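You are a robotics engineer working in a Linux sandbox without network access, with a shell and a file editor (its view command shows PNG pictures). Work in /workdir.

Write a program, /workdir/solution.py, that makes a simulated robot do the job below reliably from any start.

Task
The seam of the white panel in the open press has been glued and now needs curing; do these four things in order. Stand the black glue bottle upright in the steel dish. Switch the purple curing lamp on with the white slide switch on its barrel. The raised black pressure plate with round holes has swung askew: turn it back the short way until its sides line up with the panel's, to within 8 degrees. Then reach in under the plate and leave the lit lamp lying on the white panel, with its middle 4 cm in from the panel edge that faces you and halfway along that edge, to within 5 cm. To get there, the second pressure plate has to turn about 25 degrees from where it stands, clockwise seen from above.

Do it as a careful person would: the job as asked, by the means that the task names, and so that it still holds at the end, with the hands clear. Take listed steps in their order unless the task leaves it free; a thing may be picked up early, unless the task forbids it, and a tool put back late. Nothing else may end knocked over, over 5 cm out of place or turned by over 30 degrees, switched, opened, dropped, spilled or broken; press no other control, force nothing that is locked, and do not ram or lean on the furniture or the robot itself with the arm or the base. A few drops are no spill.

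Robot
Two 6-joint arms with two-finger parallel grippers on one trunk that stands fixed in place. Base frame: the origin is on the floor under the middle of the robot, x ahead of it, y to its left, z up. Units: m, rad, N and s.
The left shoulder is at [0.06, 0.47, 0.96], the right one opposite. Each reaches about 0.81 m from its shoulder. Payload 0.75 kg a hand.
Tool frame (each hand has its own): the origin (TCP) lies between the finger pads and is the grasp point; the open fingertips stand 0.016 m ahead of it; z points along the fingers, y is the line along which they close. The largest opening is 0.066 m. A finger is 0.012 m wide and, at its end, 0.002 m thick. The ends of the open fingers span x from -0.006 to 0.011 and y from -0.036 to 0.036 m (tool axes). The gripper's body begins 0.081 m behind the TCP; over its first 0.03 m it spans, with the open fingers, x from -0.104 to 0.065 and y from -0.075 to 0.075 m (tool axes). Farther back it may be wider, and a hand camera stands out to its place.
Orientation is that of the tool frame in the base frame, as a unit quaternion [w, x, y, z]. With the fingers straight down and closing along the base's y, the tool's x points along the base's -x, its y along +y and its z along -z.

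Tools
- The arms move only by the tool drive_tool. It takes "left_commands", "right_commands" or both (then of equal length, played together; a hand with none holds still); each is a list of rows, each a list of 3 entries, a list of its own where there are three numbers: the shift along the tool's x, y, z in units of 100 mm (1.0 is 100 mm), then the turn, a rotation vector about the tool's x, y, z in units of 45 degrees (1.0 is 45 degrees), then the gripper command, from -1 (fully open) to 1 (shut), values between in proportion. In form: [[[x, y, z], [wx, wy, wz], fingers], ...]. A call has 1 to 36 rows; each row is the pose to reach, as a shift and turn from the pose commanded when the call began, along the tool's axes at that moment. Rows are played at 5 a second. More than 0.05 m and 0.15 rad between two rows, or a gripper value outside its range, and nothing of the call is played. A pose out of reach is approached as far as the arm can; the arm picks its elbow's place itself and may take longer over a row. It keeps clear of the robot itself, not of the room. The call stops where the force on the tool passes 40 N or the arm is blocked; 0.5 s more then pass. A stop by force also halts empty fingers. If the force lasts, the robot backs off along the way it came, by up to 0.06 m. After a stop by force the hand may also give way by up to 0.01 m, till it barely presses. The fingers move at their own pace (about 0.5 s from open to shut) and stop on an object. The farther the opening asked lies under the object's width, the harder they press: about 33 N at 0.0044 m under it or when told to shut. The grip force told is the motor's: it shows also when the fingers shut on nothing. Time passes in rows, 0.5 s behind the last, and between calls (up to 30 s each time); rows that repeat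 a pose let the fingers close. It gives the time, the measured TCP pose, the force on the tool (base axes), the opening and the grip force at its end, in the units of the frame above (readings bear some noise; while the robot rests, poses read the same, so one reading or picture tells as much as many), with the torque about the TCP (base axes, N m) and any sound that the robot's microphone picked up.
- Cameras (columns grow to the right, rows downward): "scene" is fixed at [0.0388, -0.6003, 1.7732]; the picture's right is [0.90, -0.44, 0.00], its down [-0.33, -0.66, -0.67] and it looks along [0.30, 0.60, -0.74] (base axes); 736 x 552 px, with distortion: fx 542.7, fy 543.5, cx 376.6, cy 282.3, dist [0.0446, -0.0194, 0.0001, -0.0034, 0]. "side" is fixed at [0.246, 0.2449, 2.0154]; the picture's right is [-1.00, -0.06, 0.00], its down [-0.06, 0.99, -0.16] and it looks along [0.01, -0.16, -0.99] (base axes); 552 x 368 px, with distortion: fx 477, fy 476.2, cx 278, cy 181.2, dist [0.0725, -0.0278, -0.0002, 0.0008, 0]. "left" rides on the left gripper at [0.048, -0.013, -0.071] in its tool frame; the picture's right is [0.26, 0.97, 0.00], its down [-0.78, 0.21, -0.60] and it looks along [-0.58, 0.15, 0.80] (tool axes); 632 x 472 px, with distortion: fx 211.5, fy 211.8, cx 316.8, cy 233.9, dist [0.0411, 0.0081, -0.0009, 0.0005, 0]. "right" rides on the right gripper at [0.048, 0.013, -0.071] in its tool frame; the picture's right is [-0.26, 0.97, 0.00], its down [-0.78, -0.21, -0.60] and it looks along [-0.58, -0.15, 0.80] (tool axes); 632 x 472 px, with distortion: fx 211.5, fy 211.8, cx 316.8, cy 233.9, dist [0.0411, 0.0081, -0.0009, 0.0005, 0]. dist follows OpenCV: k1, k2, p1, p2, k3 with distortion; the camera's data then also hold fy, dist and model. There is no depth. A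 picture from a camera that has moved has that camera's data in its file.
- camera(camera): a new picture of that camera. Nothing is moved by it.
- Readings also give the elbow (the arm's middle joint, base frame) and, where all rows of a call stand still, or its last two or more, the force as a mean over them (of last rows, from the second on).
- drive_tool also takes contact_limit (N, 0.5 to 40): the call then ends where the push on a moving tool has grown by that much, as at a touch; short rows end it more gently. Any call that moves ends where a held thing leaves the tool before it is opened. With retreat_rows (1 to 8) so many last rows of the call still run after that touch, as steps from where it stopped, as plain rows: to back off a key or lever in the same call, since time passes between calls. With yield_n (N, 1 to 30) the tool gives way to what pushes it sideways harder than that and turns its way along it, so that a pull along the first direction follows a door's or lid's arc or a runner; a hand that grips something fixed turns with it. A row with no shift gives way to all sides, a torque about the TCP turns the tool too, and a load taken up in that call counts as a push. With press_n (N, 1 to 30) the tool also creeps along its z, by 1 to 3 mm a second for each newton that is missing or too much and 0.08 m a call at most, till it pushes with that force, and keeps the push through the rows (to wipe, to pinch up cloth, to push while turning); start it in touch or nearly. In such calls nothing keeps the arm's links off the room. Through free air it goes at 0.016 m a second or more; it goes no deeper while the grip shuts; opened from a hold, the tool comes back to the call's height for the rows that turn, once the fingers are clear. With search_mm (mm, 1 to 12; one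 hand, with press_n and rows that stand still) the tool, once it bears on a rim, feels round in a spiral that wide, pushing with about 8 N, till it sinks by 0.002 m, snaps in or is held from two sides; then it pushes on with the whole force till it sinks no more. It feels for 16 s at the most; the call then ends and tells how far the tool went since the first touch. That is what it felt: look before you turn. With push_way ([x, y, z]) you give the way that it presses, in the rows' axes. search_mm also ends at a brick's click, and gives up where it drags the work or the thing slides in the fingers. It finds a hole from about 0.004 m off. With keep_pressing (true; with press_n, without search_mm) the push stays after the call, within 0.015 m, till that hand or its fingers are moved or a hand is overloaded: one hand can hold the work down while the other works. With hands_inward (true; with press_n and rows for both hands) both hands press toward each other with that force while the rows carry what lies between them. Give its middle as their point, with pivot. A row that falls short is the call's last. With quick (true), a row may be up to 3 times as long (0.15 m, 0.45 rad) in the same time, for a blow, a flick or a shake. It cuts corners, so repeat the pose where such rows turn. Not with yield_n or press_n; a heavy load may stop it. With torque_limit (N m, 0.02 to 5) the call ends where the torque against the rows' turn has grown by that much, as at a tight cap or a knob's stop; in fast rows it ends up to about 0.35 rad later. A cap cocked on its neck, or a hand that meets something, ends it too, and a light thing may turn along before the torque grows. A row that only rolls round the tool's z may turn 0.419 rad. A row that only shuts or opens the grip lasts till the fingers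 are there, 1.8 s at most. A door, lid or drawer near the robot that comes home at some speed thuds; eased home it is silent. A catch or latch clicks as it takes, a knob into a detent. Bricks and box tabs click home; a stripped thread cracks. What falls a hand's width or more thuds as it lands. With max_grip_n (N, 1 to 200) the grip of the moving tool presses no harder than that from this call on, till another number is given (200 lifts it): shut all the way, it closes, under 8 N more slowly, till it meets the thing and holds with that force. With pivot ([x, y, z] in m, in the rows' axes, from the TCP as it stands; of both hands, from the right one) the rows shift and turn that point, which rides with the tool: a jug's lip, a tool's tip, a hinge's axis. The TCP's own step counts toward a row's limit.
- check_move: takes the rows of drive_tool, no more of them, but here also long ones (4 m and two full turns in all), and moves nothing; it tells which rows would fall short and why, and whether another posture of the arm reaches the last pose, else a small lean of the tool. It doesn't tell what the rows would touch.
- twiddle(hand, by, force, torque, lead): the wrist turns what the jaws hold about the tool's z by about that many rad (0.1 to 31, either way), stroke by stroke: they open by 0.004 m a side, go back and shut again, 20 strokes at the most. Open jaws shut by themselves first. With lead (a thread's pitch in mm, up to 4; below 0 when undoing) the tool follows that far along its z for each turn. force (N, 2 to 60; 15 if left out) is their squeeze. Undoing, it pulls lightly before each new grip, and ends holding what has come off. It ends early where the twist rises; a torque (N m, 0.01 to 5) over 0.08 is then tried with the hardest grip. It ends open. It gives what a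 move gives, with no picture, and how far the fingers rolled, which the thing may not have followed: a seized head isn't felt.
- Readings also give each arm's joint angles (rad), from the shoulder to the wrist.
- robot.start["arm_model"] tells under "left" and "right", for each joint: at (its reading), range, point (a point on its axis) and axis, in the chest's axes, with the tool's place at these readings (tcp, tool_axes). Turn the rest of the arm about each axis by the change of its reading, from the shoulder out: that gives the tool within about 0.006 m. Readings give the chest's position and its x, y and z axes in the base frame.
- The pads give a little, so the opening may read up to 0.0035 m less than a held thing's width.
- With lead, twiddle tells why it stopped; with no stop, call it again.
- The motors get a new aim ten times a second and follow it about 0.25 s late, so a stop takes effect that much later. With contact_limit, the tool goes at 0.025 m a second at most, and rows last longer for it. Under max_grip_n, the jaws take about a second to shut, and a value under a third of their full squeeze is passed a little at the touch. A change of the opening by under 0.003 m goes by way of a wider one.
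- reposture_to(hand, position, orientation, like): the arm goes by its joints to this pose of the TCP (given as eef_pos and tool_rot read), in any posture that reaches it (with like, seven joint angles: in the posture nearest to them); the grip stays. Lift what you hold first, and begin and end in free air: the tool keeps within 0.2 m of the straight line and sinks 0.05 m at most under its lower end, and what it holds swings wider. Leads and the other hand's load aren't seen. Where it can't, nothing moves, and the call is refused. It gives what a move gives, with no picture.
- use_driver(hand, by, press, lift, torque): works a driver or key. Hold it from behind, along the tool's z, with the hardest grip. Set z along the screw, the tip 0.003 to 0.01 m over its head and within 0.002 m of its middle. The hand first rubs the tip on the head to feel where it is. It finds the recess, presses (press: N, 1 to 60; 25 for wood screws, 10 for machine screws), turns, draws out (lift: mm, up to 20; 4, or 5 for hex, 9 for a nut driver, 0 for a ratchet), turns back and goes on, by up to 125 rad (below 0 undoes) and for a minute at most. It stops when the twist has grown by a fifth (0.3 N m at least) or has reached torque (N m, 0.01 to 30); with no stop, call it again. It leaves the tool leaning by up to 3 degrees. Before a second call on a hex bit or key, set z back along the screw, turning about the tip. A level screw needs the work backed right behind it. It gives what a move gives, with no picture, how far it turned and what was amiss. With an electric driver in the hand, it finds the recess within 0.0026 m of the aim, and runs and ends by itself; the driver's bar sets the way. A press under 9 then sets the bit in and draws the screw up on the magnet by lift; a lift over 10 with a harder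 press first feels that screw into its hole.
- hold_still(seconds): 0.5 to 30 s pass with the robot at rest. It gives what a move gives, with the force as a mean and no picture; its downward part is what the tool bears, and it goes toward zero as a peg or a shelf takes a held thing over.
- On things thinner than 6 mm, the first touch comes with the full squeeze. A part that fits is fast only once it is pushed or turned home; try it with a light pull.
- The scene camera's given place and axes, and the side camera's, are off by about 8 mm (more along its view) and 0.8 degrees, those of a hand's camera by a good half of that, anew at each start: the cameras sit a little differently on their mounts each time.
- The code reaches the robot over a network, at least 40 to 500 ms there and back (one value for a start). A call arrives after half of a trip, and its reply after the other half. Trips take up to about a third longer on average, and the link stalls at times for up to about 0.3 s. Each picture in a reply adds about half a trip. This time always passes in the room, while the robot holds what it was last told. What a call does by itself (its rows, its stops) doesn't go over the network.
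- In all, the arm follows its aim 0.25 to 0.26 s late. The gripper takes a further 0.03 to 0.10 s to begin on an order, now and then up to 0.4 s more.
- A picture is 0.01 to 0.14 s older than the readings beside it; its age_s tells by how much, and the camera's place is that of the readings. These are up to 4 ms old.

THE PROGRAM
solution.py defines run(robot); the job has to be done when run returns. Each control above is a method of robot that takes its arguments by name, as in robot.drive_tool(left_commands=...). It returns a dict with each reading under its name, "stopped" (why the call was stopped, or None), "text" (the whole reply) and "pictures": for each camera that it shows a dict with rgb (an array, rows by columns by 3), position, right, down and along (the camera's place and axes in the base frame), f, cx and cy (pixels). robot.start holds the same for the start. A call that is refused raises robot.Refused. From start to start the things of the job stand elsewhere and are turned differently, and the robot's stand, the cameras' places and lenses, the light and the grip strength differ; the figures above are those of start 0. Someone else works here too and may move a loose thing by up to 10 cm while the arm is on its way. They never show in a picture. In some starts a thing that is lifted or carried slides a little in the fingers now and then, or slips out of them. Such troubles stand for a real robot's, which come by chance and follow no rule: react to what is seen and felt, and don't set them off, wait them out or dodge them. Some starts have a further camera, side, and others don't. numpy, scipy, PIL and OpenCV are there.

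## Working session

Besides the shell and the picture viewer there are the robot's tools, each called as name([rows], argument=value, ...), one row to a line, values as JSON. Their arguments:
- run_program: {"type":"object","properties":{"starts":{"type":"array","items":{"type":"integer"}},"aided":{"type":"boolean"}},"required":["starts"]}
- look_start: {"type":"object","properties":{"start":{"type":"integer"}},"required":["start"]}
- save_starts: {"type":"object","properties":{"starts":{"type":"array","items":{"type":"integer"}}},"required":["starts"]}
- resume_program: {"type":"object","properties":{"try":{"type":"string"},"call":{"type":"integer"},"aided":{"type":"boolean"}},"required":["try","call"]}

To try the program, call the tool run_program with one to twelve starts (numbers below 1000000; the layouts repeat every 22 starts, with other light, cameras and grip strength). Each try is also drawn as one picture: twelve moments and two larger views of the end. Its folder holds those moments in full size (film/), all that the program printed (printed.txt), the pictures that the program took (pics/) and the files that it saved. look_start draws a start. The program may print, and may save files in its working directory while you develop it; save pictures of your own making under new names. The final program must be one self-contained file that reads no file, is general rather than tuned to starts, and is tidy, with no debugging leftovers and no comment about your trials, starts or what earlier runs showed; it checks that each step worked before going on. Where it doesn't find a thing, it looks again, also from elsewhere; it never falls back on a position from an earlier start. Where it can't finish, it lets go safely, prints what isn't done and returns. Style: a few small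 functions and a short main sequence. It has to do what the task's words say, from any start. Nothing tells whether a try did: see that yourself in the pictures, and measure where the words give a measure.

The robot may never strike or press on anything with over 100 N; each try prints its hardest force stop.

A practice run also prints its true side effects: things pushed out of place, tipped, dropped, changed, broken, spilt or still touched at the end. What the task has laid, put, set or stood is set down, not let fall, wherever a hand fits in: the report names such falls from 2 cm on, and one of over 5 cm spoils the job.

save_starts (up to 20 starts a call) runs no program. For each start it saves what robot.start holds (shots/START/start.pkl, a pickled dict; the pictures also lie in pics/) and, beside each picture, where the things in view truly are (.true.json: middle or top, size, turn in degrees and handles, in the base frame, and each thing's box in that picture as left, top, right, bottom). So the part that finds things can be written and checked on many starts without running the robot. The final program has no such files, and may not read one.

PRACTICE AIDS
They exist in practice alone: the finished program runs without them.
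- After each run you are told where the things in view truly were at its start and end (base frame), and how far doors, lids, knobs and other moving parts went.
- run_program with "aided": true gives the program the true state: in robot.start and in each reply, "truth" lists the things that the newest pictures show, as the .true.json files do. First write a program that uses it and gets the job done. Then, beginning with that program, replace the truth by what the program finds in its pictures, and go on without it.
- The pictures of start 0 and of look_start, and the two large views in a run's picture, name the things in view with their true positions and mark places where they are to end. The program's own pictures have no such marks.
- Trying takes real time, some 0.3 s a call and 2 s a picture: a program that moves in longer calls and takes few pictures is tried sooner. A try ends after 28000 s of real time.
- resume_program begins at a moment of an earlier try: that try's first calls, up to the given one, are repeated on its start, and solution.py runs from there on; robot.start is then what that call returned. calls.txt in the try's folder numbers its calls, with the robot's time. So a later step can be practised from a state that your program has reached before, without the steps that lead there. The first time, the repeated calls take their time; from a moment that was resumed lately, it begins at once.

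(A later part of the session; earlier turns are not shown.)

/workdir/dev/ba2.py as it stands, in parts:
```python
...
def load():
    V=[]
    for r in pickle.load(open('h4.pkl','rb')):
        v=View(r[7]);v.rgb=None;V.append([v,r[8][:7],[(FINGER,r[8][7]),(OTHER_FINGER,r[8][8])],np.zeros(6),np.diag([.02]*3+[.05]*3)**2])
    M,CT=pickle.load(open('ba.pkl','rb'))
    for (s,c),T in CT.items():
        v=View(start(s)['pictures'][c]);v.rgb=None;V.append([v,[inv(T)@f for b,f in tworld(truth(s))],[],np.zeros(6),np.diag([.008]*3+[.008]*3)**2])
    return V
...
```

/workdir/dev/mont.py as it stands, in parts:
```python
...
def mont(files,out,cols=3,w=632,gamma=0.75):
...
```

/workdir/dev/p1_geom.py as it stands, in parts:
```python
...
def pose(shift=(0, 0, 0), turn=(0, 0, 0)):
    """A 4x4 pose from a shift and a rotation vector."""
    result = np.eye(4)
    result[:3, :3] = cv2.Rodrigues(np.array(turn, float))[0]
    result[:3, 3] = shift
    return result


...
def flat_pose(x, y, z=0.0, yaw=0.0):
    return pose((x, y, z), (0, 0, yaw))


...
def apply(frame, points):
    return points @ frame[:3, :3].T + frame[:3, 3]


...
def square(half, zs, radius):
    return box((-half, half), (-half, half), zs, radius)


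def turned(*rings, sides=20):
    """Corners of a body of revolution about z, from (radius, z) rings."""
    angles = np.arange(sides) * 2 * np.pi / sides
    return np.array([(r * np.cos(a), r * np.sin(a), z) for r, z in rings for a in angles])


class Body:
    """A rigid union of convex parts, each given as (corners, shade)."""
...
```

```bash
cd /workdir; cat dev/dv.py dev/data.py dev/mont.py dev/kin.py dev/kin0.py dev/kin1.py; cat solution.py
```

```text
import pickle,sys,time
for f in ('p1_geom.py','p2_model.py','p3_vision.py'): exec(open('/workdir/dev/'+f).read())
from data import start,press,truth,named
from mont import mont
import kin
def tposes(tr):
    P=flat_pose(*tr['panel']['centre'][:2]);o=dict(press=P,plate=P@flat_pose(0,0,0,np.radians(tr['plate']['now'])))
    for k in('bottle','dish','lamp'):
        if k in tr: o[k]=flat_pose(*tr[k]['centre'][:2],.8,np.radians(tr[k]['yaw']))
    return o
def tworld(tr):
    o=tposes(tr)
    return [(PRESS,o['press']),(PLATE,o['plate']),(STAND,np.eye(4)),(BOTTLE,o['bottle']),(DISH,o['dish']),(LAMP,o['lamp']),(SWITCH,o['lamp']@flat_pose(SWITCH_OFF,0))]
def fing(o): return [(FINGER,pose((0,o,0))),(OTHER_FINGER,pose((0,-o,0)))]
def show(view,scene,used,crop=None,sc=1,allpts=False):
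    im=cv2.resize((255*np.clip(view.rgb/1.1,0,1)**.7).astype(np.uint8),None,fx=sc,fy=sc,interpolation=cv2.INTER_CUBIC)
    ow,P,n,c=outline(view,scene,used)
    if allpts:
        ow=np.concatenate([np.full(len(b.points),i) for i,(b,f) in enumerate(scene[:used])]);P=np.vstack([b.points for b,f in scene[:used]]);c=ow*0+1
    for o,p,k in zip(ow,P,c):
        u=(view.pixels(apply(scene[o][1],p))+.5)*sc-.5
        if abs(u).max()<9000: cv2.circle(im,(int(round(u[0])),int(round(u[1]))),1,{1:(255,0,0),-1:(0,200,0),0:(0,100,255)}[int(k)],-1)
    if crop is not None:
        u=(view.pixels(crop[0])*sc).astype(int);w=crop[1]
        im=cv2.copyMakeBorder(im,w,w,w,w,cv2.BORDER_CONSTANT)[max(u[1],0):max(u[1],0)+2*w,max(u[0],0):max(u[0],0)+2*w]
    return im
from tcam import *
def start(s): return pickle.load(open(f'/workdir/shots/{s}/start.pkl','rb'))
def named(things):
    o={}
    for t in things:
        for k,n in dict(bottle='glue bottle',dish='dish',lamp='curing lamp',plate='pressure plate',panel='cover panel',switch='lamp switch',lid='lid').items():
            if t['name'].endswith(n): o[k]=t
    return o
def truth(s): return named(json.load(open(f'/workdir/shots/{s}/pics/000_scene.true.json'))['things'])
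def press(s): return np.r_[truth(s)['panel']['centre'][:2],0]
def ortho(p,T,X):
    u=proj(p,T,X).astype(np.float32)
    im=cv2.remap(p['rgb'],u[...,0],u[...,1],cv2.INTER_LINEAR).astype(np.float32)
    h,w=p['rgb'].shape[:2]
    im[(u[...,0]<0)|(u[...,1]<0)|(u[...,0]>w-1)|(u[...,1]>h-1)]=np.nan
    return im
def grid(im,xs,ys,step,lab=True):
    im=np.ascontiguousarray(im)
    for v in np.arange(-2,2,step):
        i=np.argmin(abs(xs-v))
        if 0<i<len(xs)-1:
            im[i,::3]=(255,0,0); cv2.putText(im,'%.2f'%v,(2,i-2),0,0.4,(255,255,0))
        j=np.argmin(abs(ys-v))
        if 0<j<len(ys)-1:
            im[::3,j]=(255,0,0); cv2.putText(im,'%.2f'%v,(j+2,12),0,0.4,(255,255,0))
    return im
import sys,glob
from PIL import Image, ImageDraw
def mont(files,out,cols=3,w=632,gamma=0.75):
    ims=[Image.open(f).convert('RGB') if isinstance(f,str) else Image.fromarray(f) for f in files]
    h=int(w*ims[0].size[1]/ims[0].size[0])
    W=Image.new('RGB',(cols*w,((len(ims)+cols-1)//cols)*h))
    for i,im in enumerate(ims):
        im=im.point(lambda v:255*(v/255)**gamma).resize((w,h),Image.LANCZOS)
        ImageDraw.Draw(im).text((3,3),'/'.join(files[i].split('/')[-3::2]) if isinstance(files[i],str) else str(i),fill=(255,0,0))
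        W.paste(im,(i%cols*w,i//cols*h))
    W.save(out)
if __name__=='__main__':
    mont(sys.argv[3:],'/workdir/m0.png',int(sys.argv[1]),int(sys.argv[2]))
import numpy as np, cv2, pickle
from scipy.spatial.transform import Rotation as Rot
def rot(ax,a):
    v=np.zeros(3); v['xyz'.index(ax)]=a
    return Rot.from_rotvec(v).as_matrix()
def pose(R,p):
    T=np.eye(4);T[:3,:3]=R;T[:3,3]=p;return T
TOOL0=np.array([[0,0,1.],[0,1,0],[-1,0,0]])
def aim(p,yaw,pitch,roll=0):
    return pose(rot('z',np.radians(yaw))@rot('y',np.radians(pitch))@rot('x',np.radians(roll))@TOOL0,p)
def read(r,h):
    w,x,y,z=r[h+'_tool_rot']
    return pose(Rot.from_quat([x,y,z,w]).as_matrix(),r[h+'_eef_pos'])
def rows(T0,T1,g):
    D=np.linalg.inv(T0)@T1
    v=Rot.from_matrix(D[:3,:3]).as_rotvec();p=D[:3,3]
    n=int(max(np.linalg.norm(p)/0.03,np.linalg.norm(v)/0.12))+1
    return [[(p*k/n*10).tolist(),(v*k/n/(np.pi/4)).tolist(),g] for k in range(1,n+1)]
SIDE={'left':1,'right':-1}
LO=np.array([-3.05,-1.81,.04,-3.05,-1.83,-3.05]);HI=np.array([3.05,1.22,3.1,3.05,2.19,3.05])
UP=np.array([.05955,0,.3]);LU=np.linalg.norm(UP);AU=np.arctan2(UP[0],UP[2])
def joints(r,h):
    s=-SIDE[h];a=np.array(r[h+'_joint angles'])[[0,1,3,4,5,6]]
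    return a*[s,1,1,s,1,s]
def like(q,h):
    s=-SIDE[h];a=q*[s,1,1,s,1,s];return [float(v) for v in np.insert(a,2,0)]
def fk(q,h):
    R=rot('z',q[0])@rot('y',q[1]);p=np.array([.06,.47*SIDE[h],.96])+R@UP
    R=R@rot('y',q[2]-np.pi/2);p=p+R[:,0]*.3
    R=R@rot('x',q[3])@rot('y',q[4])@rot('x',q[5])
    return pose(R@TOOL0,p+R[:,0]*.2)
def ik(T,h,flip=False):
    w=T[:3,3]-T[:3,2]*.2-[.06,.47*SIDE[h],.96]
    q0=np.arctan2(w[1],w[0]);r=np.hypot(w[0],w[1]);d=np.hypot(r,w[2])
    if d>LU+.3: return None
    a=np.arctan2(r,w[2])-np.arccos((LU**2+d*d-.09)/(2*LU*d))
    pitch=np.arctan2(LU*np.cos(a)-w[2],r-LU*np.sin(a))
    q1=a-AU;q2=pitch-q1+np.pi/2
    R=(rot('z',q0)@rot('y',pitch)).T@T[:3,:3]@TOOL0.T
    s=-1 if flip else 1
    q4=s*np.arccos(np.clip(R[0,0],-1,1));q3=np.arctan2(s*R[1,0],-s*R[2,0]);q5=np.arctan2(s*R[0,1],s*R[0,2])
    return np.array([q0,q1,q2,q3,q4,q5])
def rel(T0,T,g):
    D=np.linalg.inv(T0)@T
    return [(D[:3,3]*10).tolist(),(Rot.from_matrix(D[:3,:3]).as_rotvec()/(np.pi/4)).tolist(),g]
import numpy as np, cv2, pickle
from scipy.spatial.transform import Rotation as Rot
def rot(ax,a):
    v=np.zeros(3); v['xyz'.index(ax)]=a
    return Rot.from_rotvec(v).as_matrix()
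def pose(R,p):
    T=np.eye(4);T[:3,:3]=R;T[:3,3]=p;return T
TOOL0=np.array([[0,0,1.],[0,1,0],[-1,0,0]])
def aim(p,yaw,pitch,roll=0):
    return pose(rot('z',np.radians(yaw))@rot('y',np.radians(pitch))@rot('x',np.radians(roll))@TOOL0,p)
def read(r,h):
    w,x,y,z=r[h+'_tool_rot']
    return pose(Rot.from_quat([x,y,z,w]).as_matrix(),r[h+'_eef_pos'])
def rows(T0,T1,g):
    D=np.linalg.inv(T0)@T1
    v=Rot.from_matrix(D[:3,:3]).as_rotvec();p=D[:3,3]
    n=int(max(np.linalg.norm(p)/0.03,np.linalg.norm(v)/0.12))+1
    return [[(p*k/n*10).tolist(),(v*k/n/(np.pi/4)).tolist(),g] for k in range(1,n+1)]
SIDE={'left':1,'right':-1}
LO=np.array([-3.05,-1.81,.04,-3.05,-1.83,-3.05]);HI=np.array([3.05,1.22,3.1,3.05,2.19,3.05])
UP=np.array([.05955,0,.3]);LU=np.linalg.norm(UP);AU=np.arctan2(UP[0],UP[2])
def joints(r,h):
    s=-SIDE[h];a=np.array(r[h+'_joint angles'])[[0,1,3,4,5,6]]
    return a*[s,1,1,s,1,s]
def like(q,h):
    s=-SIDE[h];a=q*[s,1,1,s,1,s];return [float(v) for v in np.insert(a,2,0)]
def fk(q,h):
    R=rot('z',q[0])@rot('y',q[1]);p=np.array([.06,.47*SIDE[h],.96])+R@UP
    R=R@rot('y',q[2]-np.pi/2);p=p+R[:,0]*.3
    R=R@rot('x',q[3])@rot('y',q[4])@rot('x',q[5])
    return pose(R@TOOL0,p+R[:,0]*.2)
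def ik(T,h,flip=False):
    w=T[:3,3]-T[:3,2]*.2-[.06,.47*SIDE[h],.96]
    q0=np.arctan2(w[1],w[0]);r=np.hypot(w[0],w[1]);d=np.hypot(r,w[2])
    if d>LU+.3: return None
    a=np.arctan2(r,w[2])-np.arccos((LU**2+d*d-.09)/(2*LU*d))
    pitch=np.arctan2(LU*np.cos(a)-w[2],r-LU*np.sin(a))
    q1=a-AU;q2=pitch-q1+np.pi/2
    R=(rot('z',q0)@rot('y',pitch)).T@T[:3,:3]@TOOL0.T
    s=-1 if flip else 1
    q4=s*np.arccos(np.clip(R[0,0],-1,1));q3=np.arctan2(s*R[1,0],-s*R[2,0]);q5=np.arctan2(s*R[0,1],s*R[0,2])
    return np.array([q0,q1,q2,q3,q4,q5])
def rel(T0,T,g):
    D=np.linalg.inv(T0)@T
    return [(D[:3,3]*10).tolist(),(Rot.from_matrix(D[:3,:3]).as_rotvec()/(np.pi/4)).tolist(),g]
import numpy as np, cv2, pickle
from scipy.spatial.transform import Rotation as Rot
def rot(ax,a):
    v=np.zeros(3); v['xyz'.index(ax)]=a
    return Rot.from_rotvec(v).as_matrix()
def pose(R,p):
    T=np.eye(4);T[:3,:3]=R;T[:3,3]=p;return T
TOOL0=np.array([[0,0,1.],[0,1,0],[-1,0,0]])
def aim(p,yaw,pitch,roll=0):
    return pose(rot('z',np.radians(yaw))@rot('y',np.radians(pitch))@rot('x',np.radians(roll))@TOOL0,p)
def read(r,h):
    w,x,y,z=r[h+'_tool_rot']
    return pose(Rot.from_quat([x,y,z,w]).as_matrix(),r[h+'_eef_pos'])
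def rows(T0,T1,g):
    D=np.linalg.inv(T0)@T1
    v=Rot.from_matrix(D[:3,:3]).as_rotvec();p=D[:3,3]
    n=int(max(np.linalg.norm(p)/0.03,np.linalg.norm(v)/0.12))+1
    return [[(p*k/n*10).tolist(),(v*k/n/(np.pi/4)).tolist(),g] for k in range(1,n+1)]
SIDE={'left':1,'right':-1}
LO=np.array([-3.05,-1.81,.04,-3.05,-1.83,-3.05]);HI=np.array([3.05,1.22,3.1,3.05,2.19,3.05])
UP=np.array([.05955,0,.3]);LU=np.linalg.norm(UP);AU=np.arctan2(UP[0],UP[2])
def joints(r,h):
    s=-SIDE[h];a=np.array(r[h+'_joint angles'])[[0,1,3,4,5,6]]
    return a*[s,1,1,s,1,s]
def like(q,h):
    s=-SIDE[h];a=q*[s,1,1,s,1,s];return [float(v) for v in np.insert(a,2,0)]
def fk(q,h):
    R=rot('z',q[0])@rot('y',q[1]);p=np.array([.06,.47*SIDE[h],.96])+R@UP
    R=R@rot('y',q[2]-np.pi/2);p=p+R[:,0]*.3
    R=R@rot('x',q[3])@rot('y',q[4])@rot('x',q[5])
    return pose(R@TOOL0,p+R[:,0]*.2)
def ik(T,h,flip=False):
    w=T[:3,3]-T[:3,2]*.2-[.06,.47*SIDE[h],.96]
    q0=np.arctan2(w[1],w[0]);r=np.hypot(w[0],w[1]);d=np.hypot(r,w[2])
    if d>LU+.3: return None
    a=np.arctan2(r,w[2])-np.arccos((LU**2+d*d-.09)/(2*LU*d))
    pitch=np.arctan2(LU*np.cos(a)-w[2],r-LU*np.sin(a))
    q1=a-AU;q2=pitch-q1+np.pi/2
    R=(rot('z',q0)@rot('y',pitch)).T@T[:3,:3]@TOOL0.T
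    s=-1 if flip else 1
    q4=s*np.arccos(np.clip(R[0,0],-1,1));q3=np.arctan2(s*R[1,0],-s*R[2,0]);q5=np.arctan2(s*R[0,1],s*R[0,2])
    return np.array([q0,q1,q2,q3,q4,q5])
def rel(T0,T,g):
    D=np.linalg.inv(T0)@T
    return [(D[:3,3]*10).tolist(),(Rot.from_matrix(D[:3,:3]).as_rotvec()/(np.pi/4)).tolist(),g]
def run(robot):
    log=[]
    last=robot.start
    C=np.r_[[t for t in last['truth'] if 'panel' in t['name']][0]['centre'][:2],0]
    cmd={h:read(last,h) for h in('left','right')}
    def go(h,T,g=-1,pic=True):
        q0=ik(cmd[h],h);q1=ik(T,h)
        if q1 is None or (q1<LO).any() or (q1>HI).any() or q1[4]<.2: print('skip',q1);return
        n=int(abs(q1-q0).max()/.06)+2
        Ts=[fk(q0+(q1-q0)*k/n,h) for k in range(1,n+1)]
        for i in range(0,n,20):
            r=robot.drive_tool(**{h+'_commands':[rel(cmd[h],t,g) for t in Ts[i:i+20]]})
            cmd[h]=Ts[i:i+20][-1]
        print(h,(joints(r,h)-q1).round(3),q1.round(2),r['stopped'])
        if pic: log.append((h,T,r,robot.camera(camera=h)))
    for h in SIDE:
        s=SIDE[h]
        def A(x,y,z,yaw,pitch,roll): return aim([C[0]+x,C[1]+s*y,z],-s*yaw,pitch,s*roll)
        go(h,aim([.17,s*.33,1.12],-s*50,80),pic=False)
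        for a in [(-.32,.25,1.1,45,75,0),(-.3,.2,1.05,50,60,0),(-.3,.1,1.05,35,65,0),(-.3,.0,1.03,20,60,0),(-.26,.22,1.0,60,55,0),(-.3,.1,1.05,60,70,40),(-.28,.18,1.03,50,60,-30),
                  (-.3,.1,1.05,20,60,-90),(-.3,.1,1.08,20,35,-170),(-.27,.12,1.02,30,25,-175),(-.26,.2,1.0,30,20,-170),(-.28,0,1.02,30,35,-170),(-.3,.1,1.05,20,60,-90),(-.32,.25,1.1,45,75,0)]:
            go(h,A(*a))
    pickle.dump((robot.start,log),open('log.pkl','wb'))
```

View /workdir/start0/pics/000_scene.png

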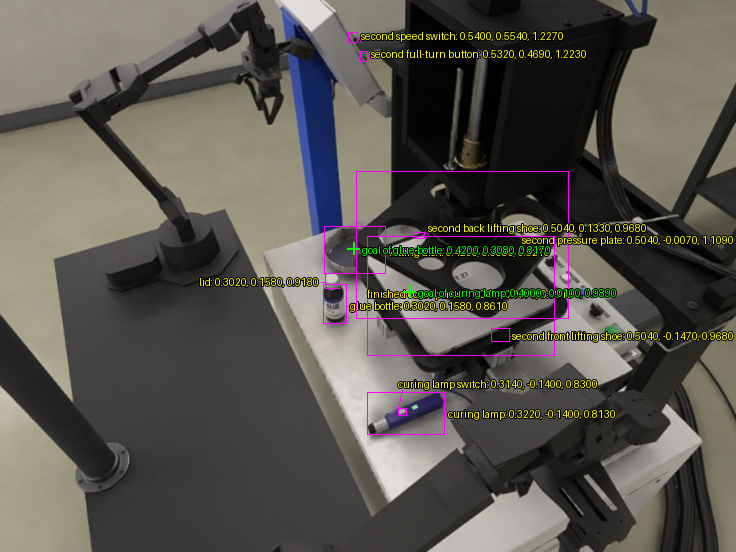

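```bash
cd /workdir; cat dev/ba2.py; cat dev/h4.py; cat dev/f2.py; ls runs runs/004_start0 runs/004_start0/film
```

```text
from dv import *
import scipy.spatial.distance as sd
m0=dict(tx0=-.283,tx1=.292,ty0=-.422,ty1=.444,tz=.797,sx0=-.237,sx1=.179,sy=.6,sz=.838,sz0=.8,ph=.138,pr=.025,pz=.982,bh=.159,br=.033,bz0=.9615,bz1=.977,cx=-.08,cy0=-.082,cy1=.087,cz=.812,
 qh=.1414,qr=.024,qz0=1.098,qz1=1.118,gr=.023,gr0=.021,g1=.013,g2=.07,g3=.085,g4=.103,gn=.012,lr=.014,lz0=.11,lz1=.126,dr=.074,dz=.042,
 a0=-.079,a1=.041,aw=.012,ah=.026,ac=.003,nr=.011,n1=.067,tr0=.009,tr1=.006,t1=.079,e0=-.022,e1=-.014,ew=.003,s0=.002,s1=.014,sw=.0045,st=.032,s2=.001)
def parts(m):
    g=type('M',(),m)
    P=list(PRESS.parts)
    P[0]=(box((g.tx0,g.tx1),(g.ty0,g.ty1),(g.tz,.8)),WHITE)
    P[1]=(box((-.275,.28),(-.41,.43),(0,.79)),GREY)
    P[2]=(square(g.ph,(g.pz,.986),g.pr),WHITE);P[3]=(square(g.bh,(g.bz0,g.bz1),g.br),BLACK)
    P[4]=(box((-.083,.09),(-.09,.09),(.8,.806)),WHITE)
    P[5]=(box((g.cx,.085),(g.cy0,g.cy1),(g.cz,.85)),BLACK)
    c=g.ac
    barrel=np.array([(x,s*y,z) for x in(g.a0,g.a1) for s in(-1,1) for y,z in((g.aw-c,0),(g.aw,c),(g.aw,g.ah-c),(g.aw-c,g.ah))])
    return [P,[(square(g.qh,(g.qz0,g.qz1),g.qr),BLACK)],[(box((g.sx0,g.sx1),(-g.sy,g.sy),(g.sz0,g.sz)),BLACK),STAND.parts[1]],
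     [(turned((g.gr0,0),(g.gr,.003),(g.gr,g.g1)),BLACK),(turned((g.gr,g.g1),(g.gr,g.g2)),SHINY),(turned((g.gr,g.g2),(g.gr,g.g3),(g.gn,g.g4)),BLACK),(turned((.0115,g.g4),(.0115,g.lz0)),UNKNOWN),(turned((g.lr,g.lz0),(g.lr,g.lz1)),WHITE)],
     [(turned((g.dr,g.dz-.001),(g.dr,g.dz),sides=40),SHINY),(turned((.05,0),(.066,.036),sides=40),UNKNOWN)],
     [(barrel,BLACK),(lengthwise(turned((g.nr,g.a1),(g.nr,g.n1)),.013),.8),(lengthwise(turned((g.tr0,g.n1),(g.tr1,g.t1)),.013),BLACK),(box((g.e0,g.e1),(-g.ew,g.ew),(g.ah,g.ah+.0005)),WHITE)],
     [(np.r_[box((g.s0-.008,g.s1-.008),(-g.sw,g.sw),(g.ah,g.ah+.001)),box((g.s0-.008+g.s2,g.s1-.008-g.s2),(-g.sw+g.s2,g.sw-g.s2),(g.st-.001,g.st))],WHITE)]]
SP=[.006,.006,.01,.004,.004,.002,.002]
def bodies(m):
    Ps=parts(m);Bs=[Body(p,s) for p,s in zip(Ps,SP)]
    dP=[parts({**m,k:m[k]+1e-5}) for k in m];Js=[]
    for bi,b in enumerate(Bs):
        J=np.zeros((len(b.points),3,len(m)),np.float32)
        for pi,(K,sh) in enumerate(b.parts):
            if np.isnan(sh): continue
            dK=np.stack([(d[bi][pi][0]-K)/1e-5 for d in dP],-1)
            for n in np.flatnonzero(b.part==pi):
                r=K-b.points[n];t=r@b.tangents[n];on=np.linalg.norm(r-t[:,None]*b.tangents[n],axis=1)<1e-6
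                i=np.argmax(np.where(on&(t<0),t,-9));j=np.argmin(np.where(on&(t>0),t,9));w=-t[i]/(t[j]-t[i])
                J[n]=dK[i]*(1-w)+dK[j]*w
        Js.append(J)
    return Bs,Js
from scipy.spatial import cKDTree
def load():
    V=[]
    for r in pickle.load(open('h4.pkl','rb')):
        v=View(r[7]);v.rgb=None;V.append([v,r[8][:7],[(FINGER,r[8][7]),(OTHER_FINGER,r[8][8])],np.zeros(6),np.diag([.02]*3+[.05]*3)**2])
    M,CT=pickle.load(open('ba.pkl','rb'))
    for (s,c),T in CT.items():
        v=View(start(s)['pictures'][c]);v.rgb=None;V.append([v,[inv(T)@f for b,f in tworld(truth(s))],[],np.zeros(6),np.diag([.008]*3+[.008]*3)**2])
    return V
if __name__=='__main__':
  V=load();m=dict(m0);mv0=np.array(list(m0.values()))
  for r in (5,4,4,3,3,3,2,2):
    Bs,Js=bodies(m);trees=[cKDTree(b.points) for b in Bs];mv=np.array(list(m.values()))
    H=np.eye(len(m))/.002**2;g=(mv0-mv)/.006**2;fr=[]
    for e in V:
        v,Fs,fg,x,S=e
        lay=lambda x:[(b,small_pose(x)@f) for b,f in zip(Bs,Fs)]+fg
        x,C,n,f=fine_fit([(v,lay,7)],x,np.zeros(6),S,(r,));e[3]=x;fr.append(f)
        mt=Match(v,lay,7,x);sn=lay(x);ow,P,N,_=outline(v,sn,7);Jm=np.zeros((len(P),len(m)))
        for i in range(7):
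            k=ow==i
            if not k.any(): continue
            Pc=apply(sn[i][1],P[k]);D=np.stack([((v.pixels(Pc+1e-5*sn[i][1][:3,a])-v.pixels(Pc))*N[k]).sum(1)/1e-5 for a in range(3)],1)
            Jm[k]=np.einsum('na,nam->nm',D,Js[i][trees[i].query(P[k])[1]])
        off,st=mt.edges(np.zeros(6),r);W=st/(1+(3*off/r)**2)**2/(.6*r)**2;Jc=mt.across
        A=Jc.T@(W[:,None]*Jc)+inv(S);B=Jm.T@(W[:,None]*Jc)
        H+=Jm.T@(W[:,None]*Jm)-B@np.linalg.solve(A,B.T);g+=Jm.T@(W*off)-B@np.linalg.solve(A,Jc.T@(W*off)-inv(S)@x)
    m=dict(zip(m,mv+1.4*np.linalg.solve(H,g)));m['ac']=max(m['ac'],.0005);m['s2']=max(m['s2'],.0002);print(np.mean(fr[:-80]).round(3),np.mean(fr[-80:]).round(3))
  print({k:round(float(v),4) for k,v in m.items()})
  pickle.dump((m,[[small_pose(e[3])@f for f in e[1]] for e in V]),open('ba2.pkl','wb'))
from dv import *
F,MT=pickle.load(open('fing.pkl','rb'))
S=np.diag([.01]*3+[.05]*3)**2
res=[]
for s in (0,2,9):
    st,L=pickle.load(open(f'../runs/004_start{s}/log.pkl','rb'))
    if s==0: L=L+pickle.load(open(f'../runs/003_start0/log.pkl','rb'))
    W=tworld(truth(s))
    for h,T,r,c in L:
        t0=time.time()
        v=View(c['pictures'][h]);Tt=kin.read(r,h);Mt=MT[s,h];fg=[(b,inv(Mt)@f) for b,f in fing(r[h+'_opening']/2)]
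        def lay(x):
            c=inv(Tt@small_pose(x)@Mt);return [(b,c@f) for b,f in W]+fg
        x,sc=rough_fit(Match(v,lay,7,np.zeros(6)),S)
        x2,sc=rough_fit(Match(v,lay,7,x),S/9)
        x,C,n,fr=fine_fit([(v,lay,7)],x+x2,np.zeros(6),S,(6,4,3,3))
        res.append((s,h,Tt,x,C,n,fr,c['pictures'][h],lay(x)[-2:],r[h+'_opening']))
        res[-1]=res[-1][:8]+([f for b,f in lay(x)],)
        if s==0: print(len(res)-1,s,h,(x*([1000]*3+[57.3]*3)).round(1),round(n),round(fr,2),round(time.time()-t0,2))
pickle.dump(res,open('h4.pkl','wb'))
from vis import *
from mont import mont
F=dict(w=.0049,t=.0017,ox=.0144,oy=.0144,ix=.01,x0=0.0034,iy=.002);keys=list(F)
sig=np.array([.004,.004,.008]+[.005]*3)
shots=[(s,h,start(s)['pictures'][h]) for s in range(40) for h in('left','right')]
X=[None]*80
for it,rs in enumerate([(14,10,10),(14,10,10),(10,8,6),(8,6,4),(6,4,3),(4,3),(3,3),(3,2),(2,2),(2,2)]):
    H=np.eye(len(keys))/.02**2;g=np.zeros(len(keys));sc=[]
    m=np.array([F[k] for k in keys])
    P,D=fingers(F,.033);pol=np.ones(len(P))*-1
    for i,(s,h,p) in enumerate(shots):
        T0=mount(h)
        if it in(0,2,4): X[i]=coarse(p,lambda x:T0@dT(x),P,D,pol,sig,n=12000)[0][0]
        X[i],q=fitcam(p,T0,P,D,pol,sig,rs,X[i]);sc.append(q)
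        r=rs[-1];T=T0@dT(X[i])
        n,tg,w=search(p,T,P,D,pol,r)
        e,Jc=jac(lambda x:(proj(p,T0@dT(x),P)*n).sum(1)-tg,X[i])
        _,Jm=jac(lambda m:(proj(p,T,fingers({**F,**dict(zip(keys,m))},.033)[0])*n).sum(1),m)
        W=w/(1+(e/(r/4))**2)**2/(r/2)**2
        A=Jc.T@(W[:,None]*Jc)+np.diag(1/sig**2);B=Jm.T@(W[:,None]*Jc)
        H+=Jm.T@(W[:,None]*Jm)-B@np.linalg.solve(A,B.T);g+=Jm.T@(W*e)-B@np.linalg.solve(A,Jc.T@(W*e)+X[i]/sig**2)
    m=m-np.linalg.solve(H,g);F.update(zip(keys,m))
    print(np.mean(sc).round(),np.min(sc).round())
print({k:round(float(v),4) for k,v in F.items()});print(np.std(X,0).round(4),np.mean(X,0).round(4))
sh=np.array([mount(h)[:3,:3]@x[:3] for x,(s,h,p) in zip(X,shots)]);print(sh[::2].mean(0).round(4),sh[1::2].mean(0).round(4),abs(sh).max(0).round(4),sh[:2].round(4))
pickle.dump((F,{(s,h):mount(h)@dT(x) for (s,h,p),x in zip(shots,X)}),open('fing.pkl','wb'))
mont([draw(shots[i][2],mount(shots[i][1])@dT(X[i]),fingers(F,.033)[0])[100:400,100:540] for i in [0,1]+list(np.argsort(sc)[:4])],'../m0.png',3,560,1)
X=np.array(X);print(np.percentile(X,[0,5,50,95,100],axis=0).round(4)); print(np.sort(sc).round())
runs:
003_start0
004_start0
004_start2
004_start9

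runs/004_start0:
calls.txt
film
film.png
log.pkl
pics
printed.txt
solution.py

runs/004_start0/film:
00_0s.png
01_12s.png
02_24s.png
03_44s.png
04_60s.png
05_76s.png
06_95s.png
07_108s.png
08_126s.png
09_154s.png
10_172s.png
11_192s.png
```

```bash
cd /workdir/dev; python3 - <<'E'
import pickle
m,_=pickle.load(open('ba2.pkl','rb'));print({k:round(float(v),4) for k,v in m.items()})
E
cat > p2_model.py <<'E'

# ---------------------------------------------------------------- shapes of the workplace and the robot

TABLE_Z, PANEL_Z, PANEL_HALF, PLATE_HALF, PLATE_Z = 0.8, 0.986, 0.1383, 0.1411, 1.1074
SWITCH_OFF, SWITCH_TRAVEL, SWITCH_TOP = 0.008, 0.008, 0.033


def around(corners):
    """A part and its copies a quarter turn apart."""
    return [apply(flat_pose(0, 0, 0, k * np.pi / 2), corners) for k in range(4)]


def lengthwise(corners, height):
    """A part made about z, laid along x at a height."""
    return apply(pose((0, 0, height), (0, np.pi / 2, 0)), corners)


STAND = Body([(box((-0.24, 0.177), (-0.602, 0.602), (0.772, 0.8364)), BLACK),
              (box((-0.22, -0.16), (-0.04, 0.04), (0.838, 1.9)), UNKNOWN)], 0.01)

PRESS = Body(
    [(box((-0.2841, 0.2937), (-0.4217, 0.4431), (0.795, TABLE_Z)), WHITE),
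     (box((-0.275, 0.28), (-0.41, 0.43), (0.0, 0.79)), GREY),
     (square(PANEL_HALF, (0.978, PANEL_Z), 0.0224), WHITE),
     (square(0.1587, (0.9594, 0.9764), 0.029), BLACK),
     (box((-0.083, 0.09), (-0.09, 0.09), (TABLE_Z, 0.806)), WHITE),
     (box((-0.0832, 0.085), (-0.082, 0.0912), (0.818, 0.85)), BLACK),
     (square(0.1, (0.86, 0.9594), 0.1), UNKNOWN),
     (box((-0.1, -0.06), (-0.1, -0.06), (0.81, 0.9)), UNKNOWN),
     (box((-0.045, 0.06), (-0.33, -0.085), (0.81, 0.895)), UNKNOWN),
     (np.r_[box((-0.105, -0.06), (-0.315, -0.255), (0.8, 0.9)), box((-0.06, -0.02), (-0.345, -0.29), (0.94, 0.98))], UNKNOWN),
     (np.r_[box((-0.06, -0.02), (-0.345, -0.29), (0.94, 0.98)), box((0.08, 0.12), (-0.4, -0.32), (1.0, 1.12))], UNKNOWN),
     (box((0.08, 0.2), (0.365, 0.43), (0.8, 1.2)), UNKNOWN),
     (box((0.08, 0.2), (-0.42, -0.35), (0.8, 1.2)), UNKNOWN),
     (box((0.065, 0.22), (-0.43, 0.48), (1.19, 1.24)), UNKNOWN),
     (square(0.05, (1.118, 1.245), 0.05), UNKNOWN),
     (box((-0.085, 0.2), (-0.09, 0.115), (1.24, 1.8)), UNKNOWN),
     (box((-0.1, -0.015), (0.505, 0.605), (0.0, 1.3)), UNKNOWN),
     (np.array([(x, y, z) for x, z in ((-0.1, 1.325), (-0.035, 1.36), (0.1, 1.11), (0.0, 1.11)) for y in (0.405, 0.73)]), UNKNOWN)]
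    + [(corners, UNKNOWN) for corners in around(box((-0.158, -0.112), (-0.023, 0.023), (0.895, 0.95)))]
    + [(corners, UNKNOWN) for corners in around(box((-0.161, -0.11), (-0.036, 0.036), (0.946, 0.9594)))], 0.006)

PLATE = Body([(square(PLATE_HALF, (PLATE_Z - 0.01, PLATE_Z + 0.01), 0.0196), BLACK)], 0.006)

BOTTLE = Body([(turned((0.018, 0), (0.0224, 0.003), (0.0224, 0.0173)), BLACK),
               (turned((0.0224, 0.0173), (0.0224, 0.0714)), SHINY),
               (turned((0.0224, 0.0714), (0.0224, 0.085), (0.012, 0.103)), BLACK),
               (turned((0.0115, 0.103), (0.0115, 0.107)), UNKNOWN),
               (turned((0.014, 0.107), (0.014, 0.127)), WHITE)])

DISH = Body([(turned((0.0736, 0.0425), (0.0736, 0.0435), sides=40), SHINY),
             (turned((0.05, 0), (0.066, 0.036), sides=40), UNKNOWN)])

LAMP = Body([(apply(pose((0, 0, 0.0131), (0, np.pi / 2, 0)), square(0.0128, (-0.0763, 0.0398), 0.004)), BLACK),
             (lengthwise(turned((0.0105, 0.0398), (0.0105, 0.0674)), 0.013), 0.8),
             (lengthwise(turned((0.0102, 0.0674), (0.0078, 0.0772)), 0.013), BLACK),
             (box((-0.0253, -0.0145), (-0.0035, 0.0035), (0.026, 0.0265)), WHITE)], 0.002)
SWITCH = Body([(box((-0.0062, 0.0062), (-0.0044, 0.0044), (0.026, SWITCH_TOP)), WHITE)], 0.002)

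FINGER = Body([(np.array([(x, y, 0.016) for x in (-0.0017, 0.0079) for y in (0, 0.003)]
                         + [(0.014, 0.0159, -0.014), (0.014, 0.003, -0.014), (-0.0124, 0.003, -0.014), (-0.008, 0.012, -0.014)]), BLACK),
               (np.r_[box((-0.0124, 0.014), (0.001, 0.016), (-0.015, -0.014)), box((-0.022, 0.026), (0.002, 0.036), (-0.05, -0.045)),
                      box((-0.025, 0.02), (0.002, 0.04), (-0.081, -0.08))], UNKNOWN)], 0.002)
OTHER_FINGER = Body([(corners * [1, -1, 1], shade) for corners, shade in FINGER.parts], 0.002)

PALM = Body([(box((-0.034, 0.034), (-0.075, 0.075), (-0.106, -0.081), 0.015), UNKNOWN),
             (box((-0.028, 0.028), (-0.03, 0.03), (-0.22, -0.106)), UNKNOWN),
             (box((-0.104, -0.028), (-0.023, 0.023), (-0.135, -0.088)), UNKNOWN)], 0.014)
LENS = Body([(box((0.03, 0.065), (-0.028, 0.028), (-0.095, -0.063)), UNKNOWN)], 0.014)
FOREARM = Body([(box((-0.04, 0.32), (-0.03, 0.03), (-0.03, 0.03)), UNKNOWN)], 0.02)
UPPER_ARM = Body([(np.r_[box((-0.03, 0.03), (-0.03, 0.03), (-0.12, -0.11)), box((-0.02, 0.09), (-0.045, 0.045), (0.28, 0.33))], UNKNOWN)], 0.03)

E
python3 -c "
from mont import mont
import glob
f=sorted(glob.glob('../runs/004_start2/film/*.png'));print(f)
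from PIL import Image;print(Image.open(f[0]).size)
mont(f[:12],'../m0.png',3,640)"; head -c 1500 ../runs/004_start2/calls.txt
```

```text
{'tx0': -0.2841, 'tx1': 0.2937, 'ty0': -0.4217, 'ty1': 0.4431, 'tz': 0.7947, 'sx0': -0.2399, 'sx1': 0.1768, 'sy': 0.6024, 'sz': 0.8364, 'sz0': 0.772, 'ph': 0.1383, 'pr': 0.0224, 'pz': 0.9779, 'bh': 0.1587, 'br': 0.0289, 'bz0': 0.9594, 'bz1': 0.9764, 'cx': -0.0832, 'cy0': -0.082, 'cy1': 0.0912, 'cz': 0.8184, 'qh': 0.1411, 'qr': 0.0196, 'qz0': 1.0973, 'qz1': 1.1174, 'gr': 0.0224, 'gr0': 0.0179, 'g1': 0.0173, 'g2': 0.0714, 'g3': 0.0851, 'g4': 0.1031, 'gn': 0.0121, 'lr': 0.014, 'lz0': 0.1058, 'lz1': 0.1269, 'dr': 0.0736, 'dz': 0.0435, 'a0': -0.0763, 'a1': 0.0398, 'aw': 0.0125, 'ah': 0.0263, 'ac': 0.0032, 'nr': 0.0091, 'n1': 0.0674, 'tr0': 0.0102, 'tr1': 0.0078, 't1': 0.0772, 'e0': -0.0253, 'e1': -0.0145, 'ew': 0.0035, 's0': 0.0018, 's1': 0.0143, 'sw': 0.0044, 'st': 0.0332, 's2': 0.0002}
['../runs/004_start2/film/00_0s.png', '../runs/004_start2/film/01_11s.png', '../runs/004_start2/film/02_29s.png', '../runs/004_start2/film/03_53s.png', '../runs/004_start2/film/04_66s.png', '../runs/004_start2/film/05_86s.png', '../runs/004_start2/film/06_101s.png', '../runs/004_start2/film/07_115s.png', '../runs/004_start2/film/08_128s.png', '../runs/004_start2/film/09_155s.png', '../runs/004_start2/film/10_174s.png', '../runs/004_start2/film/11_194s.png']
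(640, 400)
1 3.3 s drive_tool
2 5.6 s drive_tool
3 5.8 s camera
4 8.4 s drive_tool
5 8.6 s camera
6 11.2 s drive_tool
7 11.4 s camera
8 14.1 s drive_tool
9 14.4 s camera
10 19.2 s drive_tool
11 20.3 s drive_tool
12 20.5 s camera
13 23.9 s drive_tool
14 24.1 s camera
15 28.9 s drive_tool
16 30.6 s drive_tool
17 30.7 s camera
18 35.5 s drive_tool
19 38.4 s drive_tool
20 38.6 s camera
21 43.4 s drive_tool
22 48.1 s drive_tool
23 52.8 s drive_tool
24 56.9 s drive_tool
25 57.1 s camera
26 59.7 s drive_tool
27 59.9 s camera
28 62.1 s drive_tool
29 62.2 s camera
30 66.4 s drive_tool
31 66.6 s camera
32 71.4 s drive_tool
33 76.2 s drive_tool
34 81.0 s drive_tool
35 85.5 s drive_tool
36 85.7 s camera
37 90.5 s drive_tool
38 95.2 s drive_tool
39 95.6 s camera
40 99.8 s drive_tool
41 101.3 s drive_tool
42 101.5 s camera
43 104.3 s drive_tool
44 104.5 s camera
45 107.5 s drive_tool
46 107.7 s camera
47 110.3 s drive_tool
48 110.5 s camera
49 115.2 s drive_tool
50 118.3 s drive_tool
51 118.5 s camera
52 121.3 s drive_tool
53 121.5 s camera
54 126.4 s drive_tool
55 127.6 s drive_tool
56 127.8 s camera
57 132.6 s drive_tool
58 136.5 s drive_tool
59 136.7 s camera
60 141.5 s drive_tool
61 146.3 s drive_tool
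62 151.2 s drive_tool
63 155.1 s drive_tool
64 155.2 s camera
65 157.8 s drive_tool
66 158.0 s camera
67 160.2 s drive_tool
68 160.4 s camera
69 164.4 s drive_tool
70 164.7 s camera
71 169.5 s drive_tool
72 174.2 s drive_tool
73 179.0 s drive_tool
74 182.7 s drive_tool
75 182.9 s camera
76 187.7 s d
```

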